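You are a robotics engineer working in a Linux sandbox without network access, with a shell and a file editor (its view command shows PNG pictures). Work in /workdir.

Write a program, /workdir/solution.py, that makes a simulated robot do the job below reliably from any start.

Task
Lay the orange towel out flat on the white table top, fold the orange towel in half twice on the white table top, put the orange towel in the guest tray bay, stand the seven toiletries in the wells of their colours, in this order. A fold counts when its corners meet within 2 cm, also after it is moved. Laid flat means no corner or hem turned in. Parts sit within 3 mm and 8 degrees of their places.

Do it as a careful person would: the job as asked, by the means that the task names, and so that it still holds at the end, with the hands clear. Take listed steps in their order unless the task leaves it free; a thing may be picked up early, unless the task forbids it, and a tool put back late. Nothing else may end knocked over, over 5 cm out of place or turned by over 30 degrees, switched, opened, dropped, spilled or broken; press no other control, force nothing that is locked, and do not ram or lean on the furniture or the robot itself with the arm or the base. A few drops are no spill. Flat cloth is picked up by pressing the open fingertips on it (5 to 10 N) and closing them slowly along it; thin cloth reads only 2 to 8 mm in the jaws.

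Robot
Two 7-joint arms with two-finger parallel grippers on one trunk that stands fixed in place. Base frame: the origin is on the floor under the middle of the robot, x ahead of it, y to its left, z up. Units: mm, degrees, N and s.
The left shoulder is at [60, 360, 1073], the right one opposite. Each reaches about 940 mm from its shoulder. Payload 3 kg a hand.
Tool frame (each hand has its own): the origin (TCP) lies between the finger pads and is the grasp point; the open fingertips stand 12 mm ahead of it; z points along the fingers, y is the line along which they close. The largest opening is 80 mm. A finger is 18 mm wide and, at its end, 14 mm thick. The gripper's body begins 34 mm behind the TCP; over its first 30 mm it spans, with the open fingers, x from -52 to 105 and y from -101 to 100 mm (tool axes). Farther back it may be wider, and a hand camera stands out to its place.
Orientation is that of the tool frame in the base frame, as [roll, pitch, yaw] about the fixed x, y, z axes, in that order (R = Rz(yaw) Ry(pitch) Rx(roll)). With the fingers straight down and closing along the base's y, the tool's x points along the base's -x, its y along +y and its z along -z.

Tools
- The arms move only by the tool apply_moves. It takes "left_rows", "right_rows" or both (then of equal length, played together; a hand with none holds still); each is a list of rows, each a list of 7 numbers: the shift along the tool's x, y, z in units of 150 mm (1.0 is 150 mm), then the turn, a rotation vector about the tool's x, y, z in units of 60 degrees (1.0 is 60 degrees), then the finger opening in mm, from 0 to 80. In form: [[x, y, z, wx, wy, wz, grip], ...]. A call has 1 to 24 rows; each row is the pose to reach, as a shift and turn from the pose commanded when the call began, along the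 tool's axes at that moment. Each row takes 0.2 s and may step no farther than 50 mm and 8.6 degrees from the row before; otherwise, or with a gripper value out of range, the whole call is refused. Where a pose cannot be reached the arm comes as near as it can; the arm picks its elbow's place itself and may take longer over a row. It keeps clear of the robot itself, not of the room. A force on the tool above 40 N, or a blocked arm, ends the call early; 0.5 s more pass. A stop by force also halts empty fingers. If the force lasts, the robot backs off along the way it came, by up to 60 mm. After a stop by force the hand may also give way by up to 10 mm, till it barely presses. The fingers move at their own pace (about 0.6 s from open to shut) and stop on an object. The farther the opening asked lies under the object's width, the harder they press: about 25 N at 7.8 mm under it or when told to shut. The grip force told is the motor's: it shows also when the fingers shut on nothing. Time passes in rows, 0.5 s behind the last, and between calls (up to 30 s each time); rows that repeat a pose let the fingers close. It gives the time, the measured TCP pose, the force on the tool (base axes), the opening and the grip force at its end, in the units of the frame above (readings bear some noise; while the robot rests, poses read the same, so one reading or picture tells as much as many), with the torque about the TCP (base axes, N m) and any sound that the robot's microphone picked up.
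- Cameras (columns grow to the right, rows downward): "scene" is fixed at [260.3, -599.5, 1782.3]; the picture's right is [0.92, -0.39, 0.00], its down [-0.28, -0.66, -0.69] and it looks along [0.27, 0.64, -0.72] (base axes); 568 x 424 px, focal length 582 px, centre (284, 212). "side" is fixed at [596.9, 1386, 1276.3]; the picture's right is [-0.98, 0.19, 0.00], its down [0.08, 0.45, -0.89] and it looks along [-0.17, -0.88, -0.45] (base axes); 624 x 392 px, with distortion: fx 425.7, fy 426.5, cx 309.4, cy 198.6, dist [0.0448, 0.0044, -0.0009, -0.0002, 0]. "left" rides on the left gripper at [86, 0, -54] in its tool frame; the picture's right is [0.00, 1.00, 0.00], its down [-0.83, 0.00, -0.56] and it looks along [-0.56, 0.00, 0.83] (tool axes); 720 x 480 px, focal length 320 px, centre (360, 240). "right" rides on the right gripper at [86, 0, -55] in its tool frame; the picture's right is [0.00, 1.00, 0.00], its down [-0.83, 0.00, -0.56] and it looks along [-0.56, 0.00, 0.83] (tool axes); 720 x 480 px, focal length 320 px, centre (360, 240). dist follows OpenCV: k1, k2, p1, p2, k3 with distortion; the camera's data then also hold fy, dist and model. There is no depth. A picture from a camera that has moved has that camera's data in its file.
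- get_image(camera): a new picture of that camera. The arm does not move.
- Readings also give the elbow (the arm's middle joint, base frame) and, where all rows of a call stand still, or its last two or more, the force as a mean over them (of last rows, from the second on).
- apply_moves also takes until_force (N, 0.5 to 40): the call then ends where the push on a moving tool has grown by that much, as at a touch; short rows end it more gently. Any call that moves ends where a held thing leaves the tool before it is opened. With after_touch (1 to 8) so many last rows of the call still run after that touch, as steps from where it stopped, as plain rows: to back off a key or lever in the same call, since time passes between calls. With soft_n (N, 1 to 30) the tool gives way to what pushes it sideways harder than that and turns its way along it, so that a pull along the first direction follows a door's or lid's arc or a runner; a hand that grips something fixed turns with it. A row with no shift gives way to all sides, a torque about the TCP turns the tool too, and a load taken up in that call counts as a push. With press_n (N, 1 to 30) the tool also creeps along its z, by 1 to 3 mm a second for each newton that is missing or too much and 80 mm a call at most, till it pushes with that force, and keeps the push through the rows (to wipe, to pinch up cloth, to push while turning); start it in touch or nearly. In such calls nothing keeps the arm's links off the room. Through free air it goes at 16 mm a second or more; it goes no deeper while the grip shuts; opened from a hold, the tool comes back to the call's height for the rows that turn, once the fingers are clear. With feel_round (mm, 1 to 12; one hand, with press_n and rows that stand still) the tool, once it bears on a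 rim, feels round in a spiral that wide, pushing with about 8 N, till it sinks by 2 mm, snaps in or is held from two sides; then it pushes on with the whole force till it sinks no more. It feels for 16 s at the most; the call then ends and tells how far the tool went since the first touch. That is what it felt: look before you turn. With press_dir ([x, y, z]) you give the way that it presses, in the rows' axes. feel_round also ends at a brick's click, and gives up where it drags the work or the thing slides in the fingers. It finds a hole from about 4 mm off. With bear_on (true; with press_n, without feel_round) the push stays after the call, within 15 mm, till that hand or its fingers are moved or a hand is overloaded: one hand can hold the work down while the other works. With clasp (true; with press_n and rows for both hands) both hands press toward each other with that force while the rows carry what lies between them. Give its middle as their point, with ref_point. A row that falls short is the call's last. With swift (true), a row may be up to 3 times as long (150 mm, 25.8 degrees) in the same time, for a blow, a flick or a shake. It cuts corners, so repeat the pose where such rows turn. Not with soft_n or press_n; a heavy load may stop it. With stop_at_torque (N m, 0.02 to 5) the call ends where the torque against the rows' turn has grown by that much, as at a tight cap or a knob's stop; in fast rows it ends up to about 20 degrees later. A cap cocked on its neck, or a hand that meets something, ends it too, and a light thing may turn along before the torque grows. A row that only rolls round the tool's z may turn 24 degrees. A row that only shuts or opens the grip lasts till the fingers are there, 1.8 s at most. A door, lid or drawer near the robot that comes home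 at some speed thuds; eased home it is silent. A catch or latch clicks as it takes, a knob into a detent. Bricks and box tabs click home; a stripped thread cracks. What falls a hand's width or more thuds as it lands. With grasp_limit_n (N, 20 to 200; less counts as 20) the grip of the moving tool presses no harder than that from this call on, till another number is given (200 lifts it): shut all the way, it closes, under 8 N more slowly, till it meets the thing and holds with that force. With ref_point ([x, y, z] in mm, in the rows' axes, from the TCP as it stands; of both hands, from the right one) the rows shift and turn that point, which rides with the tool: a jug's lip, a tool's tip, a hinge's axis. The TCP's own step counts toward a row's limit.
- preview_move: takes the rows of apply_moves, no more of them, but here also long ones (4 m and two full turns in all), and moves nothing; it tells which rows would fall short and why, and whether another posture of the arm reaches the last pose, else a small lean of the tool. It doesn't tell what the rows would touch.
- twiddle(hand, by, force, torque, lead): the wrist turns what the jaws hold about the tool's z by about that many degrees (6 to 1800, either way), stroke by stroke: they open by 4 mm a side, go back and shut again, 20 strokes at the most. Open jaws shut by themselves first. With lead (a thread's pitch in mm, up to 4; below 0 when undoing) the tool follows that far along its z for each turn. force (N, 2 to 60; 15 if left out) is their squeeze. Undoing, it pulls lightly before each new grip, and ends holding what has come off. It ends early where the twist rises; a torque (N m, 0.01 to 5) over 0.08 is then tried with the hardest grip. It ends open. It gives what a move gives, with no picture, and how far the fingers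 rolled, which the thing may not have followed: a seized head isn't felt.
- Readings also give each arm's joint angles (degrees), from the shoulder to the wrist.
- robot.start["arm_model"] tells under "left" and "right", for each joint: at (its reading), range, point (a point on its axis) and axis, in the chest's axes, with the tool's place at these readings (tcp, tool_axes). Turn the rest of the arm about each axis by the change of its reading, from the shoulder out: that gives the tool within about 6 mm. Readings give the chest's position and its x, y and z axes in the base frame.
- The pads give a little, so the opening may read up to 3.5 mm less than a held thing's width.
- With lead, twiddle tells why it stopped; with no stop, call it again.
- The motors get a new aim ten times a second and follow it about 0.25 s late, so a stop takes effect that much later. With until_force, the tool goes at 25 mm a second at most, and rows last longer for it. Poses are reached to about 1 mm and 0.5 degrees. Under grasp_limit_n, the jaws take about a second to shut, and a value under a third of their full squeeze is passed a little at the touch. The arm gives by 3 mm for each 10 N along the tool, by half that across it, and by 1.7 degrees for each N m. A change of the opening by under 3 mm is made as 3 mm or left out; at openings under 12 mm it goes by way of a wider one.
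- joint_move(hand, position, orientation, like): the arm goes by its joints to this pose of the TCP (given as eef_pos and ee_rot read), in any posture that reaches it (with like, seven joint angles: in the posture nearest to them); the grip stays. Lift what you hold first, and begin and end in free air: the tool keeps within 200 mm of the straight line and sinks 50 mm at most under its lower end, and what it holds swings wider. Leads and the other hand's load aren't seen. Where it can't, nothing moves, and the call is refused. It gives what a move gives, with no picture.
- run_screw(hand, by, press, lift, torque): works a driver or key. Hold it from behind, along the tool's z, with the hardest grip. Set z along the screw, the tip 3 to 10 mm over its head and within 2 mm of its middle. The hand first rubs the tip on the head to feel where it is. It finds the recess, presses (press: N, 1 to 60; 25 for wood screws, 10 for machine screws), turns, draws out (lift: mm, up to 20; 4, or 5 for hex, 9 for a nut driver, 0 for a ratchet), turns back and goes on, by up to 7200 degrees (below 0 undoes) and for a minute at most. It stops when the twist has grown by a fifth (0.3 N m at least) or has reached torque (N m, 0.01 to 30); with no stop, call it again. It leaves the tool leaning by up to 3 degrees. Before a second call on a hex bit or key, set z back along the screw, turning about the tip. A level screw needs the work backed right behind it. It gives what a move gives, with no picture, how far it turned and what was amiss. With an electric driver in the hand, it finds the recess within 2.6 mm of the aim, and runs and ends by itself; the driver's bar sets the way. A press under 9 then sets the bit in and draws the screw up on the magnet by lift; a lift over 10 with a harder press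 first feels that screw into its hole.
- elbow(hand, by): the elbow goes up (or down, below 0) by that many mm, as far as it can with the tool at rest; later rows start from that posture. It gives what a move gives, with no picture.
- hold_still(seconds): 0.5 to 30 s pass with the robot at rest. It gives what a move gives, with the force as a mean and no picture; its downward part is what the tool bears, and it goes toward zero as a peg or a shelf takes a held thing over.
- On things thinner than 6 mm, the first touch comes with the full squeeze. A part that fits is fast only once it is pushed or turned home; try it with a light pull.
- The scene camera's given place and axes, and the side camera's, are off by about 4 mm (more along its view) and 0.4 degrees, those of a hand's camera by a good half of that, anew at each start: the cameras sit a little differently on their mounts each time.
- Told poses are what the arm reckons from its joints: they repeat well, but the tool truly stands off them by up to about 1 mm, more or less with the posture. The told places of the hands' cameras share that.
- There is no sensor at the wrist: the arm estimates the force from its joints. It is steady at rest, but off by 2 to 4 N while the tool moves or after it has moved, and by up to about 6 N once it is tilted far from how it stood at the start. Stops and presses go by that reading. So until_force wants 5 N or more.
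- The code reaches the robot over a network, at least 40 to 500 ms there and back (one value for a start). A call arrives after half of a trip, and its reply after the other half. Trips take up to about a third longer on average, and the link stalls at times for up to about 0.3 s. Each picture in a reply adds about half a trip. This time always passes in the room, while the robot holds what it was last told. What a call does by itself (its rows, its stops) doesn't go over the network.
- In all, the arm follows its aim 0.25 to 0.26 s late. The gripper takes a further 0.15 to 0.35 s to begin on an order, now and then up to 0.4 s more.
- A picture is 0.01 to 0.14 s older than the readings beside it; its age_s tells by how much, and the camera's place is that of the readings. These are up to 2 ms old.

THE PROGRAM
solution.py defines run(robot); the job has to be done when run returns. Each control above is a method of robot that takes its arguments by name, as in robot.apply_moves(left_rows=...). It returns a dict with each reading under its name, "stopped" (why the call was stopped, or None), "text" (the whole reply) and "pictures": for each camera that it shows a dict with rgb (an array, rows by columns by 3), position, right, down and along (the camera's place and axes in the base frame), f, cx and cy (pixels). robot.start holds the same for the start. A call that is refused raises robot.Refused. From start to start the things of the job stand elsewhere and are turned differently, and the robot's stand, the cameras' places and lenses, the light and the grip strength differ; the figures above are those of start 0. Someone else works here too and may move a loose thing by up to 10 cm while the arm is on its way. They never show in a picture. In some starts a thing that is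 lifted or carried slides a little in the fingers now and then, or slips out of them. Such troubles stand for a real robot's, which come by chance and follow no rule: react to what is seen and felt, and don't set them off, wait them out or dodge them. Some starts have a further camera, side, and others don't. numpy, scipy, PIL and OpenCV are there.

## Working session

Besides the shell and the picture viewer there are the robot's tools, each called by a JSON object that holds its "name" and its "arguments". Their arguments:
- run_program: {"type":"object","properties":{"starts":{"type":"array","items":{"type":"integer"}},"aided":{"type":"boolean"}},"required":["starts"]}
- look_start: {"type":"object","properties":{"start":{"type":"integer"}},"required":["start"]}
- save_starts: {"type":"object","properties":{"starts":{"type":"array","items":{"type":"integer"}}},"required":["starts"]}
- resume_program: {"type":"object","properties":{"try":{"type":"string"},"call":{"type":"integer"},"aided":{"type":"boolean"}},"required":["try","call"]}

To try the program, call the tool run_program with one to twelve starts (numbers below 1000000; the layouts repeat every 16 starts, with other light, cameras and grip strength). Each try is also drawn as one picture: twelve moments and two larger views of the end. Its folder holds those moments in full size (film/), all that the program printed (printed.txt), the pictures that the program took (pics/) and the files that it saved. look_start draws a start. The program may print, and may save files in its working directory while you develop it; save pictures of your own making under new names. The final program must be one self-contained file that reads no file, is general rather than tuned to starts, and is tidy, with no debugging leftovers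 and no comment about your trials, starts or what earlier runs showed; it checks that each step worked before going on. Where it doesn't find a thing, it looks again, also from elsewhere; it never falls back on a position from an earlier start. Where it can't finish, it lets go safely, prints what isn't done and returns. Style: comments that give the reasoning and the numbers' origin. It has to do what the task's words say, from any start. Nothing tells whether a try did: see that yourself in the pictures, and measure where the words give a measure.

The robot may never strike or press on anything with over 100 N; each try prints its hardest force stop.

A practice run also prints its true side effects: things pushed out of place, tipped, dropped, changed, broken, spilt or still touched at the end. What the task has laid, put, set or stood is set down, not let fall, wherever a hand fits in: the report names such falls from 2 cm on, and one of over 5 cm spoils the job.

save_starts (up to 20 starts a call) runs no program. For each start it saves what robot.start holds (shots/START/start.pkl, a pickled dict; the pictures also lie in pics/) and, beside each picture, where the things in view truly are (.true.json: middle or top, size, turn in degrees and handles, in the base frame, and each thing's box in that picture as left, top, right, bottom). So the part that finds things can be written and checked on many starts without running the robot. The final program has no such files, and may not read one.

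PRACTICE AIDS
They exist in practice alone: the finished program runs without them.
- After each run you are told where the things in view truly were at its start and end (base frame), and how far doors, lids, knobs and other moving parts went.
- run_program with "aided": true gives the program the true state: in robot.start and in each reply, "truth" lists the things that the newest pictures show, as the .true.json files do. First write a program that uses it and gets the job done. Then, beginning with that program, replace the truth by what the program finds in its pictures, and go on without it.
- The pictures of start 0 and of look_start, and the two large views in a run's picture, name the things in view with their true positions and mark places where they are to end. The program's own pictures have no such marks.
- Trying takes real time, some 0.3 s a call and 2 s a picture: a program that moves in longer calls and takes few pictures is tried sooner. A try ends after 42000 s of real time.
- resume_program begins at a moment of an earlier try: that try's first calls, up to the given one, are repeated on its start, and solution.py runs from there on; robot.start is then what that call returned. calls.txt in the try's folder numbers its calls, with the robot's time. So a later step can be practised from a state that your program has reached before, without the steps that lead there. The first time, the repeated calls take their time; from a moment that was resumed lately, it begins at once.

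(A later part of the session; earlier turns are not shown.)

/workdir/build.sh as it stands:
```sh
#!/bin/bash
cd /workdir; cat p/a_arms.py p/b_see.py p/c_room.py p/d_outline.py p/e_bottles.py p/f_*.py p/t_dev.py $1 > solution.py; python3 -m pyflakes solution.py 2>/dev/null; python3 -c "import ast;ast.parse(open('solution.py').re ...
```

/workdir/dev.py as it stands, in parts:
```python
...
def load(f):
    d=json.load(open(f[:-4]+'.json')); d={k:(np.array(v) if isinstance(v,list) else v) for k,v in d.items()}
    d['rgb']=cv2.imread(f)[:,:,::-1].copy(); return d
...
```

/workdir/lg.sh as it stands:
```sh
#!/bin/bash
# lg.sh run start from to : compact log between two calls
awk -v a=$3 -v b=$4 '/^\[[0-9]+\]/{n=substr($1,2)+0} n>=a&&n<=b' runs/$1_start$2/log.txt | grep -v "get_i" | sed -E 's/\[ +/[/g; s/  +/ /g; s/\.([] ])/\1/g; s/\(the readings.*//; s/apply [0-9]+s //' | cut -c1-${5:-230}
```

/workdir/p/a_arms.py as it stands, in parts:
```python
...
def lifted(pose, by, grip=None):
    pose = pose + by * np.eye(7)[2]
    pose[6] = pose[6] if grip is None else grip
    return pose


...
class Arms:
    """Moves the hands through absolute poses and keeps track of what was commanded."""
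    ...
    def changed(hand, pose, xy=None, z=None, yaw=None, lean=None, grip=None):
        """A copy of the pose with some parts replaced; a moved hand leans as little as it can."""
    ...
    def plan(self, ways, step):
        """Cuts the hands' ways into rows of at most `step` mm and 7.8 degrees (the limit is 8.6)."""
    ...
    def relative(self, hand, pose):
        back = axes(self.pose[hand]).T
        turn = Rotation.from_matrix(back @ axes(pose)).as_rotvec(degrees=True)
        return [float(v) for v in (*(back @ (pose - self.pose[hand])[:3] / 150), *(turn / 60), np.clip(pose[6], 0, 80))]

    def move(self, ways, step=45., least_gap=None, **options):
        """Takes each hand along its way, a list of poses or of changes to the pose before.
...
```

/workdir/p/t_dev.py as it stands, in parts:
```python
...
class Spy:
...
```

```bash
cd /workdir && for s in 48 49 51 55 56 58; do echo == $s; grep "kite\|pair\|TROUBLE\|sides" runs/032_start$s/log.txt | sed -E 's/Corner\(point=array//; s/, inward.*//; s/np.float64//g; s/  +/ /g' | cut -c1-100 | head -14; done; grep -h "press_n" runs/032_start*/log.txt | sed -E 's/.*(L|R) \[ *[-0-9.]+ +[-0-9.]+ +([0-9.]+)\].*gap ([0-9.]+).*/\1:\2:\3/' | tr '\n' ' '
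```

```text
== 48
 kite 486.49 ([274.5, 367.9]), angle=(99.77507071473588)
TROUBLE the arm fell short of its aim
 pair [555.3 831.3] [468.1 372.9] edge 1.0 cost inf
TROUBLE the arm fell short of its aim
 pair [508. 872.5] [300.3 450.3] edge 0.97 cost inf
 kite 485.39 ([371.4, 326.2]), angle=(90.75123616273147)
TROUBLE the fingers missed the towel
 kite 470.13 ([325.9, 359.9]), angle=(94.52581857383376)
 pair [530.3 856.6] [481. 432.7] edge 1.0 cost inf
 kite 449.46 ([353.7, 370.6]), angle=(93.93181824929249)
 pair [533.3 878.1] [296.1 449.4] edge 0.95 cost inf
 kite 473.4 ([320.7, 358.7]), angle=(89.57997048219366)
 kite 424.24 ([358.9, 395.7]), angle=(95.53817108731934)
 pair [527.1 862.4] [359.4 392.7] edge 0.74 cost inf
== 49
 kite 539.02 ([419.6, -6.2]), angle=(89.1887627346156)
TROUBLE the fingers missed the towel
 kite 433.51 ([580.8, 53.6]), angle=(92.89299302354691)
 pair [707.2 544.8] [446.9 109.5] edge 0.74 cost 29.13
 pair [707.2 544.8] [582.3 50.5] edge 0.9 cost 22.51
 pair [667.6 459.4] [555.5 -15.8] edge 0.63 cost 32.65
 pair [667.6 459.4] [700.4 -17. ] edge 0.6 cost 38.12
TROUBLE the arm was stopped: stopped in row 3 (left hand): the force on the tool passed its limit at
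 pair [665.7 461.7] [554.6 -9.9] edge 0.64 cost 30.64
 pair [665.7 461.7] [700.1 -14.7] edge 0.6 cost 37.79
 kite 478.21 ([534.3, 17.4]), angle=(89.20269722566694)
 sides [552. 293.6 189.1 172.9] area 0.48
 pair [683.8 544.9] [436.7 155.6] edge 0.74 cost 17.6
 kite 497.78 ([435.1, 32.1]), angle=(91.71125130079741)
== 51
 kite 479.03 ([550.1, 36.3]), angle=(89.32520094545214)
 pair [543.3 494.5] [544.5 28.9] edge 0.32 cost 34.96
TROUBLE the arm was stopped: stopped in row 3 (left hand): the force on the tool passed its limit at
 pair [544.4 495.9] [545. 28.3] edge 0.31 cost 35.35
 kite 468.72 ([382.7, 106. ]), angle=(62.933009921146805)
 pair [701. 426.5] [378.3 101.9] edge 0.7 cost 31.31
 pair [598.7 548.3] [378.3 101.9] edge 0.66 cost 39.28
 kite 444.34 ([510.5, 79.6]), angle=(88.43033863791626)
 pair [673.9 548.3] [509. 76.8] edge 0.75 cost 19.02
 pair [616.7 548.3] [509. 76.8] edge 0.39 cost 37.0
 kite 470.21 ([531.7, 48.4]), angle=(96.68427623874518)
 pair [631.6 548.3] [469.8 60.4] edge 0.48 cost 59.25
 kite 410.18 ([567.7, 103.4]), angle=(106.30510434491165)
 pair [669.5 548.3] [489.1 92.4] edge 0.54 cost 30.06
== 55
 kite 453.65 ([467.5, 184.8]), angle=(94.63888449102527)
 pair [700.8 648.9] [635.2 219. ] edge 1.0 cost 26.86
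TROUBLE the fingers missed the towel
 pair [692.9 649. ] [464.2 189.3] edge 0.45 cost 38.88
 pair [692.9 649. ] [635.2 218.4] edge 1.0 cost 35.02
 pair [692.9 649. ] [409. 223.8] edge 0.44 cost 39.47
 pair [647.6 649. ] [464.2 189.3] edge 0.37 cost 40.22
 pair [647.6 649. ] [635.2 218.4] edge 0.99 cost 34.72
 pair [647.6 649. ] [409. 223.8] edge 0.77 cost 23.35
 sides [ 75.6 177.7 279.9 431.3] area 0.53
 pair [593.5 486.3] [363.8 121.2] edge 0.41 cost 40.12
 pair [593.5 486.3] [432.5 89.5] edge 0.75 cost 23.4
 pair [410.8 622.8] [363.8 121.2] edge 0.88 cost 35.25
 pair [410.8 622.8] [565.1 207.8] edge 1.0 cost 23.23
== 56
TROUBLE the towel slipped from the fingers
 kite 461.14 ([505.6, 58.4]), angle=(118.13591690292401)
 sides [ 60.4 471.1 259. 321.4] area 0.48
 pair [604.1 549.2] [499.9 52.4] edge 0.6 cost 30.49
 pair [604.1 549.2] [553.2 80.9] edge 1.0 cost 13.01
 pair [562.5 548.8] [499.9 52.4] edge 0.42 cost 47.94
 pair [562.5 548.8] [553.2 80.9] edge 0.51 cost 43.91
 pair [617.9 520.1] [385.3 100.1] edge 0.99 cost 19.83
 pair [617.9 520.1] [602.2 7.3] edge 1.0 cost 33.05
 pair [403.4 441.9] [602.2 7.3] edge 0.57 cost 30.82
 sides [295.8 481.1 280.9 466.6] area 0.98
 pair [583.8 500.4] [612.7 20.2] edge 1.0 cost 2.89
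 pair [303.3 485.3] [316.9 19. ] edge 1.0 cost 23.24
 sides [296.1 474.5 294.5 481. ] area 0.99
== 58
 kite 444.54 ([392.9, 171.5]), angle=(77.22133838092981)
 pair [732.3 439.9] [389.4 170.8] edge 0.37 cost 41.11
 pair [732.3 439.9] [411.9 122.6] edge 0.34 cost 39.68
 pair [714.3 548.4] [389.4 170.8] edge 0.62 cost 33.05
 pair [714.3 548.4] [658.1 115.3] edge 1.0 cost 16.46
 pair [661. 548.4] [389.4 170.8] edge 0.99 cost 17.99
 pair [661. 548.4] [411.9 122.6] edge 0.74 cost 28.14
 pair [661. 548.4] [658.1 115.3] edge 0.72 cost 29.33
 pair [743.6 491.2] [729.9 17.4] edge 1.0 cost 24.35
 pair [543. 497.2] [435.2 37.1] edge 1.0 cost 2.78
 pair [543. 497.2] [729.9 17.4] edge 0.29 cost 42.71
 sides [289.5 480.3 298.5 471.2] area 0.98
L:755.7:5.1 L:752.3:4.2 L:752.4:4.7 R:756.5:0.0 L:754.9:6.5 L:752.6:4.6 L:752.2:5.0 L:754.9:4.6 L:754.6:5.8 L:755.8:3.4 R:756.2:0.5 L:752.3:3.8 L:752.6:3.2 R:755.7:4.8 L:752.5:3.6 L:752.4:3.6 [80] apply 8s t=228.8 {'press_n': 7} L [666.9 527.1 758. ] [-180.    0. -137.] F [ 2.  -1.4  7.1] gap 4.5 [ 22  53 -39 104  49  42  -2]  R:755.8:4.7 L:752.3:4.2 R:755.7:4.2 L:755.5:4.2 R:755.8:4.2 L:755.8:4.2 R:757.7:4.2 L:753.1:2.9 R:755.2:4.3 [56] apply 6s t=141.5 {'press_n': 7} L [320.9 555.1 756. ] [180.   8.  90.] F [ 0.2 -1.3  8. ] gap 4.2 [ 100  -21 -151  161  -34    8 -108]  R:755.3:4.2 [19] apply 13s t=40.5 {'press_n': 7} L [391.7 150.8 756. ] [-180.    0.   16.] F [0.6 0.5 6.4] gap 4.0 [  26   21    3  154  -14    5 -121]  L:752.2:3.3 L:755.8:4.8 [49] apply 5s t=124.0 {'press_n': 7} L [389.8 123.9 755. ] [180.  -0.  63.] F [ 0.6 -1.2  7.3] gap 3.3 [ 35  22   0 152  -2   6 -80]  L:756.4:6.2 L:756.4:7.5 L:760.5:6.8 R:757.4:10.3 L:756.8:4.2 R:755.7:4.4 L:755.6:4.5 R:759.1:5.9 L:752.4:2.8 R:755.8:4.2 [55] apply 6s t=154.9 {'press_n': 7} L [359.5 552.9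 756. ] [180.   0.  85.] F [-1.1  0.8  6. ] gap 2.8 [ -20   20   -4  158   38    3 -157]  R:755.6:4.5 L:755.9:0.7 L:755.3:4.4 L:755.5:8.3 R:758.9:4.4 L:757.5:4.3 R:758.8:3.9 L:755.3:4.4 R:755.8:4.8 L:755.4:4.5 L:758.5:0.0 [41] apply 10s t=114.3 {'press_n': 7} L [647.9 623.  757. ] [180.   0.  61.] F [-1.2 -0.6  7.6] gap 9.0 [  -8   46  -16  103   22   34 -157]  [42] apply 12s t=117.0 {'press_n': 7} R [430.9 236.6 758. ] [-180.    0. -120.] F [ 1.7 -0.7  6.7] gap 4.8 [ 45  54  15  87 -19  42   8]  L:756.9:6.7 R:756.1:4.2 L:757.4:6.7 R:755.9:5.8 L:755.3:4.2 R:755.6:5.8 L:755.8:4.3 L:756.5:4.3 L:754.9:5.0 R:762.3:4.1 [63] apply 6s t=151.6 {'press_n': 7} L [617.  495.7 752. ] [180.   0.  61.] F [-1.2  1.8  7.6] gap 2.9 [ -17   37    3  120   -4   24 -130]  R:755.3:4.3 L:755.4:4.1 R:755.2:4.1 L:756.3:4.5 [34] apply 18s t=85.2 {'press_n': 7} L [700.  527.9 759. ] [-180.   -0.   82.] F [-2.  -1.6  7. ] gap 7.3 [ -10   46   -5   98    6   35 -116]  R:755.6:4.2 L:756.1:4.5 R:755.7:4.5 L:755.2:4.7 R:755.8:4.0 L:755.4:11.5 L:755.2:3.7 [58] apply 5s t=137.2 {'press_n': 7} L [314.5 497.4 755. ] [180. -30. 134.] F [-0.8 -3.4  9.8] gap 3.4 [-25  16   3 158 -62  33  -8]  R:755.4:5.3 
```

```bash
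cd /workdir && python3 - <<'E'
import pickle
s=pickle.load(open('shots/0/start.pkl','rb'))
for h in ('left','right'):
    m=s['arm_model'][h]
    print(h,[j['range'] for j in (m['joints'] if isinstance(m,dict) and 'joints' in m else m)])
E
grep -B4 "fell short" runs/032_start48/log.txt | grep "^\[[0-9]" | sed -E 's/\[ +/[/g; s/  +/ /g; s/\.([] ])/\1/g' | cut -c1-260; ./lg.sh 032 48 1 36 150 | tail -32
```

```text
[44] apply 13s t=99.5 R [289.6 373.3 916.4] [177 -0 -99] F [4 -0.4 1.1] gap 42.7 [38 79 80 58 -73 88 13] 
[60] apply 17s t=142.5 R [353.3 114.7 1046.8] [-179 -19 180] F [2.6 1.4 0.2] gap 79.8 [164 -48 -92 107 -30 81 81] 
[165] apply 21s t=438.5 R [382.8 229.9 1060.9] [180 -19 -180] F [2 0.7 -1.5] gap 80.0 [19 42 55 77 -16 84 71] 
[1] hold_ 1s t=1.1 {'seconds': 0.5} 
[2] t=3.4 L [478.6 279.6 1137.6] [-180 -22 -180] F [1.7 -0.9 0.1] gap 80.0 [-15 -10 22 116 6 95 6] R [478.9 -279.8 1137.5] [-180 -22 180] F [3 -0.5 -1
[5] t=5.8 L [539.4 199.7 1177.1] [-180 -22 -180] F [0.9 -0.7 -1.5] gap 80.0 [-10 5 27 95 5 102 18] R [539 -200.4 1177.6] [-180 -22 180] F [3.3 -1 -1.3
[8] t=9.0 L [458.3 480.1 1178.2] [-180 -22 -180] F [-1.3 1.3 -0.2] gap 80.0 [-23 -12 8 113 -4 100 -15] R [459.1 -480.3 1178.2] [-180 -22 -180] F [1.8 
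[11] t=13.5 R [534.6 -90.6 1017 ] [-180 1 180] F [0.5 -0.6 -0.1] gap 80.0 [8 3 22 124 -2 53 31] 
[13] t=19.1 R [340.9 -679.7 1019.9] [-180 0 180] F [1.1 0.1 0 ] gap 80.0 [-23 -19 -25 145 -10 52 -41] 
[14] t=22.2 L [535.4 128.1 1017.5] [180 1 -180] F [1.3 -0.3 -0.3] gap 80.0 [-9 0 35 127 0 52 27] 
[16] t=25.6 L [535.4 348.7 1017.6] [-180 1 -180] F [0.8 0.9 -0.4] gap 80.0 [-18 -9 19 137 4 51 -1] 
[18] t=30.3 L [340.5 679.3 1020 ] [180 0 180] F [0.3 0.5 -0.1] gap 80.0 [-39 -18 -10 146 -4 52 -46] 
[19] t=35.3 R [432.1 -31.6 1053.9] [-180 -26 180] F [1.9 1.2 -1.2] gap 80.0 [10 5 26 113 13 83 33] 
[21] t=40.3 R [339.6 -679.9 1019.9] [-180 -0 -180] F [1.4 2 -0.2] gap 80.0 [-23 -19 -26 145 -10 53 -41] 
[22] t=44.3 L [432.3 259.2 1053.2] [-180 -26 180] F [0.2 1.5 -1.4] gap 80.0 [-16 -12 27 131 10 86 6] 
[24] t=47.2 L [575.5 239 972.7] [180 -9 -180] F [2.3 -0.5 -0.8] gap 80.0 [-14 10 28 121 -3 59 15] 
[26] t=51.5 L [339.9 680.8 1020.1] [180 0 -180] F [0.9 -1.6 -0.9] gap 80.0 [-42 -18 -7 146 -3 52 -47] 
[27] t=56.2 R [574.3 18 973.2] [-180 -9 -180] F [0.7 -0.5 1.6] gap 80.0 [17 27 21 97 -4 66 38] 
[29] t=59.5 R [574.4 -182 974 ] [-180 -9 -180] F [2.4 0.2 -1.2] gap 80.0 [4 11 15 118 0 60 19] 
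[31] t=63.4 L [497.1 589.4 1087.1] [180 -14 -180] F [0.3 0.4 -3.1] gap 80.0 [-32 -2 7 117 -6 78 -24] 
[33] t=67.7 L [496.6 503.2 1084.4] [-180 -26 180] F [1.8 0.2 0.2] gap 80.0 [-27 0 12 114 -7 91 -14] 
 outline [499.3 468.4] area 0.26 True [([406.0, 440.0], 80, 15.8), ([600.0, 474.0], 100, 5.0), ([554.0, 606.0], 83, 0.9), ([376.0, 516.0], 87, 1.5)]
site [268.9 228.6] []
[35] t=69.8 L [552.1 468.2 1083.7] [-180 -26 180] F [1.9 -0.2 -0.8] gap 80.0 [-23 8 14 104 -6 94 -9] 
 outline [497 470] area 0.26 True [([399.0, 450.0], 88, 13.3), ([597.0, 480.0], 97, 7.3), ([553.0, 606.0], 85, 1.1), ([375.0, 517.0], 85, 1.3)]Traceback (most recent call last):
  File "<stdin>", line 5, in <module>
TypeError: string indices must be integers, not 'str'
```

```bash
cd /workdir && python3 - <<'E'
import pickle
s=pickle.load(open('shots/0/start.pkl','rb'))
m=s['arm_model']['right']
print({k:(v if k in('range',) else type(v)) for k,v in m.items()})
E
./lg.sh 032 48 43 61 200 | grep -v "TRUTH\|outline"
```

```text
{'at': <class 'list'>, 'range': [[-164.0, 164.0], [-99.0, 99.0], [-164.0, 164.0], [6.0, 174.0], [-164.0, 164.0], [-33.0, 179.0], [-209.0, 119.0]], 'point': <class 'list'>, 'axis': <class 'list'>, 'slides': <class 'list'>, 'tcp': <class 'list'>, 'tool_axes': <class 'list'>}
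 kite 486.49 Corner(point=array([274.5, 367.9]), angle=np.float64(99.77507071473588), inward=array([-0.1, 1 ]), bend=np.float64(5.830541462782783))
[44] t=99.5 R [289.6 373.3 916.4] [177 -0 -99] F [4 -0.4 1.1] gap 42.7 [38 79 80 58 -73 88 13] 
['right hand out of reach, approached as far as the arm can: row 14 (row 14: the arm would meet the other arm; short by 18.0 mm and 8.0 degrees)']
TROUBLE the arm fell short of its aim
[45] t=100.3 L [517.8 788.3 773 ] [-180 -0 70] F [0.4 0 -1.9] gap 3.4 [-29 41 -14 108 17 33 -164] 
[46] t=102.2 L [518.5 787.9 857.2] [-180 -0 70] F [1.2 -0.4 -1.3] gap 25.4 [-25 31 -19 110 14 41 -162] 
[47] t=103.7 R [289.7 373.2 916.4] [177 -0 -99] F [4.5 -0.4 1.3] gap 39.7 [38 79 80 58 -73 88 13] 
[48] t=104.8 R [289.4 373.2 956.2] [177 -0 -99] F [1.1 -0.4 1.2] gap 39.7 [39 76 81 56 -71 90 13] 
[49] joint 2s t=108.7 {'hand': 'right', 'position': [188.4844578394068, 50.355631244063375, 1000.0], 'orientation': [180, 0, 180], 'like': [72.6143934749318, -10, 0, 140, 0, 50, 72.6143934749318]} R [
[50] t=112.0 R [263.3 -318 1009.7] [180 0 180] F [0.5 0.6 0.6] gap 60.8 [62 -95 -48 174 -48 99 57] 
["right hand out of reach, approached as far as the arm can: row 11 (row 11: the arm would meet the robot's body; short by 19.0 mm and 0.0 degrees)"]
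[51] t=116.2 L [549.8 468 1079.5] [179 -26 -180] F [0.5 -0.1 -0.6] gap 79.8 [12 9 -24 104 -2 93 -12] 
[53] t=118.9 L [456.7 554.8 1130.6] [180 -26 -180] F [1 -0.2 -1.5] gap 79.8 [8 -6 -28 113 -12 97 -18] 
 pair [555.3 831.3] [468.1 372.9] edge 1.0 cost inf
[55] t=123.7 L [537.2 812.5 754.3] [180 0 -133] F [1.8 -0.1 0.1] gap 39.7 [-20 50 -25 98 31 38 -14] 
[56] t=126.0 {'press_n': 7} L [536.5 813.5 752.3] [180 0 -133] F [-5.8 -5.4 7.9] gap 4.2 [-20 51 -25 98 31 38 -15] 
[57] t=131.4 L [396.4 444.4 1275.5] [-180 -0 78] F [0.7 -1.1 -2.6] gap 4.0 [14 -38 -18 122 -11 95 -104] 
[58] t=133.8 L [331.8 266.8 1294.5] [-180 -0 70] F [0 1.2 -1.2] gap 4.0 [20 -45 -1 125 -1 100 -90] 
[59] t=138.3 L [518.9 788.1 771.6] [-180 -0 70] F [0.5 -0.7 2.5] gap 4.0 [-14 46 -30 106 35 37 -175] 
[60] t=142.5 R [353.3 114.7 1046.8] [-179 -19 180] F [2.6 1.4 0.2] gap 79.8 [164 -48 -92 107 -30 81 81] 
['right hand out of reach, approached as far as the arm can: row 15 (row 15: joint 1 at its end (1 is at the shoulder); short by 31.0 mm and 0.0 degrees)']
TROUBLE the arm fell short of its aim
[61] t=143.5 L [519.5 787.4 770.7] [-180 -0 70] F [0.8 0.2 0.3] gap 4.0 [-14 46 -30 106 35 37 -175] 
```

```bash
cd /workdir && cat > p/t_probe.py <<'E'
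def run(robot):
    SPY[0] = Spy(robot); arms = Arms(SPY[0])
    arms.move({'left': [dict(xy=(330, 690), z=880, yaw=-90)], 'right': [dict(xy=(450, 0), z=950, yaw=90)]})
    for z in (757, 1030):
        for y in (200, 260, 320, 380, 440):
            o = []
            for x in (230, 270, 310, 350, 390, 430):
                p = arms.changed('right', arms.pose['right'], xy=(x, y), z=z)
                rows = arms.plan({'right': [lifted(p, max(890 - z, 0)), p]}, 150)
                t = robot.preview_move(right_rows=[arms.relative('right', r['right']) for r in rows])['text']
                o.append('.' if 'short by' not in t else 'O' if 'other arm' in t else 'B' if 'body' in t else '?')
            print(z, y, ' '.join(o))
    arms.move({'left': [dict(xy=(500, 400), z=950)]})
    r = robot.apply_moves(left_rows=[[0, 0, 0, 0, 0, 0, 0]] * 2, grasp_limit_n=60); print(r['time'], r['left_gripper_force'], r['left_finger_gap'])
    r = robot.apply_moves(left_rows=[[0, 0, 0, 0, 0, 0, 50]] * 2); print(r['time'], r['left_gripper_force'], r['left_finger_gap'])
    r = robot.apply_moves(left_rows=[[0, 0, 0, 0, 0, 0, 0]] * 2, grasp_limit_n=200); print(r['time'], r['left_gripper_force'], r['left_finger_gap'])
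E
./build.sh p/t_probe.py
```

```text
(no output)
```

{"name": "run_program", "arguments": {"starts": [0], "aided": true}}

```text
start 0: the program ran to its end; ended at 17 s after 66 calls; force stops 0; side effects: none; picture: runs/033_start0/film.png
truly, at the start (base frame, mm): orange towel middle [484.0, 465.0, 763.0], its own corners [[431.0, 429.0, 743.0], [515.0, 356.0, 743.0], [553.0, 605.0, 744.0], [407.0, 439.0, 764.0]], 25% lying open; white table top top [565.0, 340.0, 740.0], turned -90.0 degrees; guest tray bay top [440.0, 82.0, 746.0], turned -90.0 degrees; green shampoo miniature middle [745.0, 290.0, 782.0], turned -40.0 degrees; yellow conditioner miniature middle [667.0, 104.0, 782.0], turned -113.0 degrees; blue shower gel miniature middle [775.0, 357.0, 777.0], turned -121.0 degrees; pink body lotion miniature middle [739.0, -56.0, 777.0], turned 66.0 degrees; purple bath foam miniature middle [757.0, 182.0, 785.0], turned 69.0 degrees; white hand wash miniature middle [750.0, 8.0, 779.0], turned 64.0 degrees; red face cream pot middle [652.0, -20.0, 765.0], turned -83.0 degrees
truly, at the end (base frame, mm): orange towel middle [484.0, 465.0, 763.0], its own corners [[431.0, 429.0, 743.0], [515.0, 356.0, 743.0], [553.0, 605.0, 744.0], [407.0, 439.0, 764.0]], 25% lying open; white table top top [565.0, 340.0, 740.0], turned -90.0 degrees; guest tray bay top [440.0, 82.0, 746.0], turned -90.0 degrees; green shampoo miniature middle [745.0, 290.0, 782.0], turned -40.0 degrees; yellow conditioner miniature middle [667.0, 104.0, 782.0], turned -113.0 degrees; blue shower gel miniature middle [775.0, 357.0, 777.0], turned -121.0 degrees; pink body lotion miniature middle [739.0, -56.0, 777.0], turned 66.0 degrees; purple bath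 foam miniature middle [757.0, 182.0, 785.0], turned 69.0 degrees; white hand wash miniature middle [750.0, 8.0, 779.0], turned 64.0 degrees; red face cream pot middle [652.0, -20.0, 765.0], turned -83.0 degrees; bamboo guest tray middle [440.0, 50.0, 753.0], turned -90.0 degrees; hand towel middle [832.0, 294.0, 965.0], its own corners [[837.0, 154.0, 828.0], [844.0, 435.0, 835.0], [824.0, 427.0, 853.0], [824.0, 156.0, 859.0]], 8% lying open
757 200 . . . . . .
757 260 . . . . . .
757 320 O . . . . .
757 380 O O . . . .
757 440 O O . . . .
1030 200 . . . . . .
1030 260 O . . . . .
1030 320 O . . . . .
1030 380 O . . . . .
1030 440 O . . . . .
13.6 17.1 0.0
15.0 0.0 49.9
16.5 19.4 0.0
```

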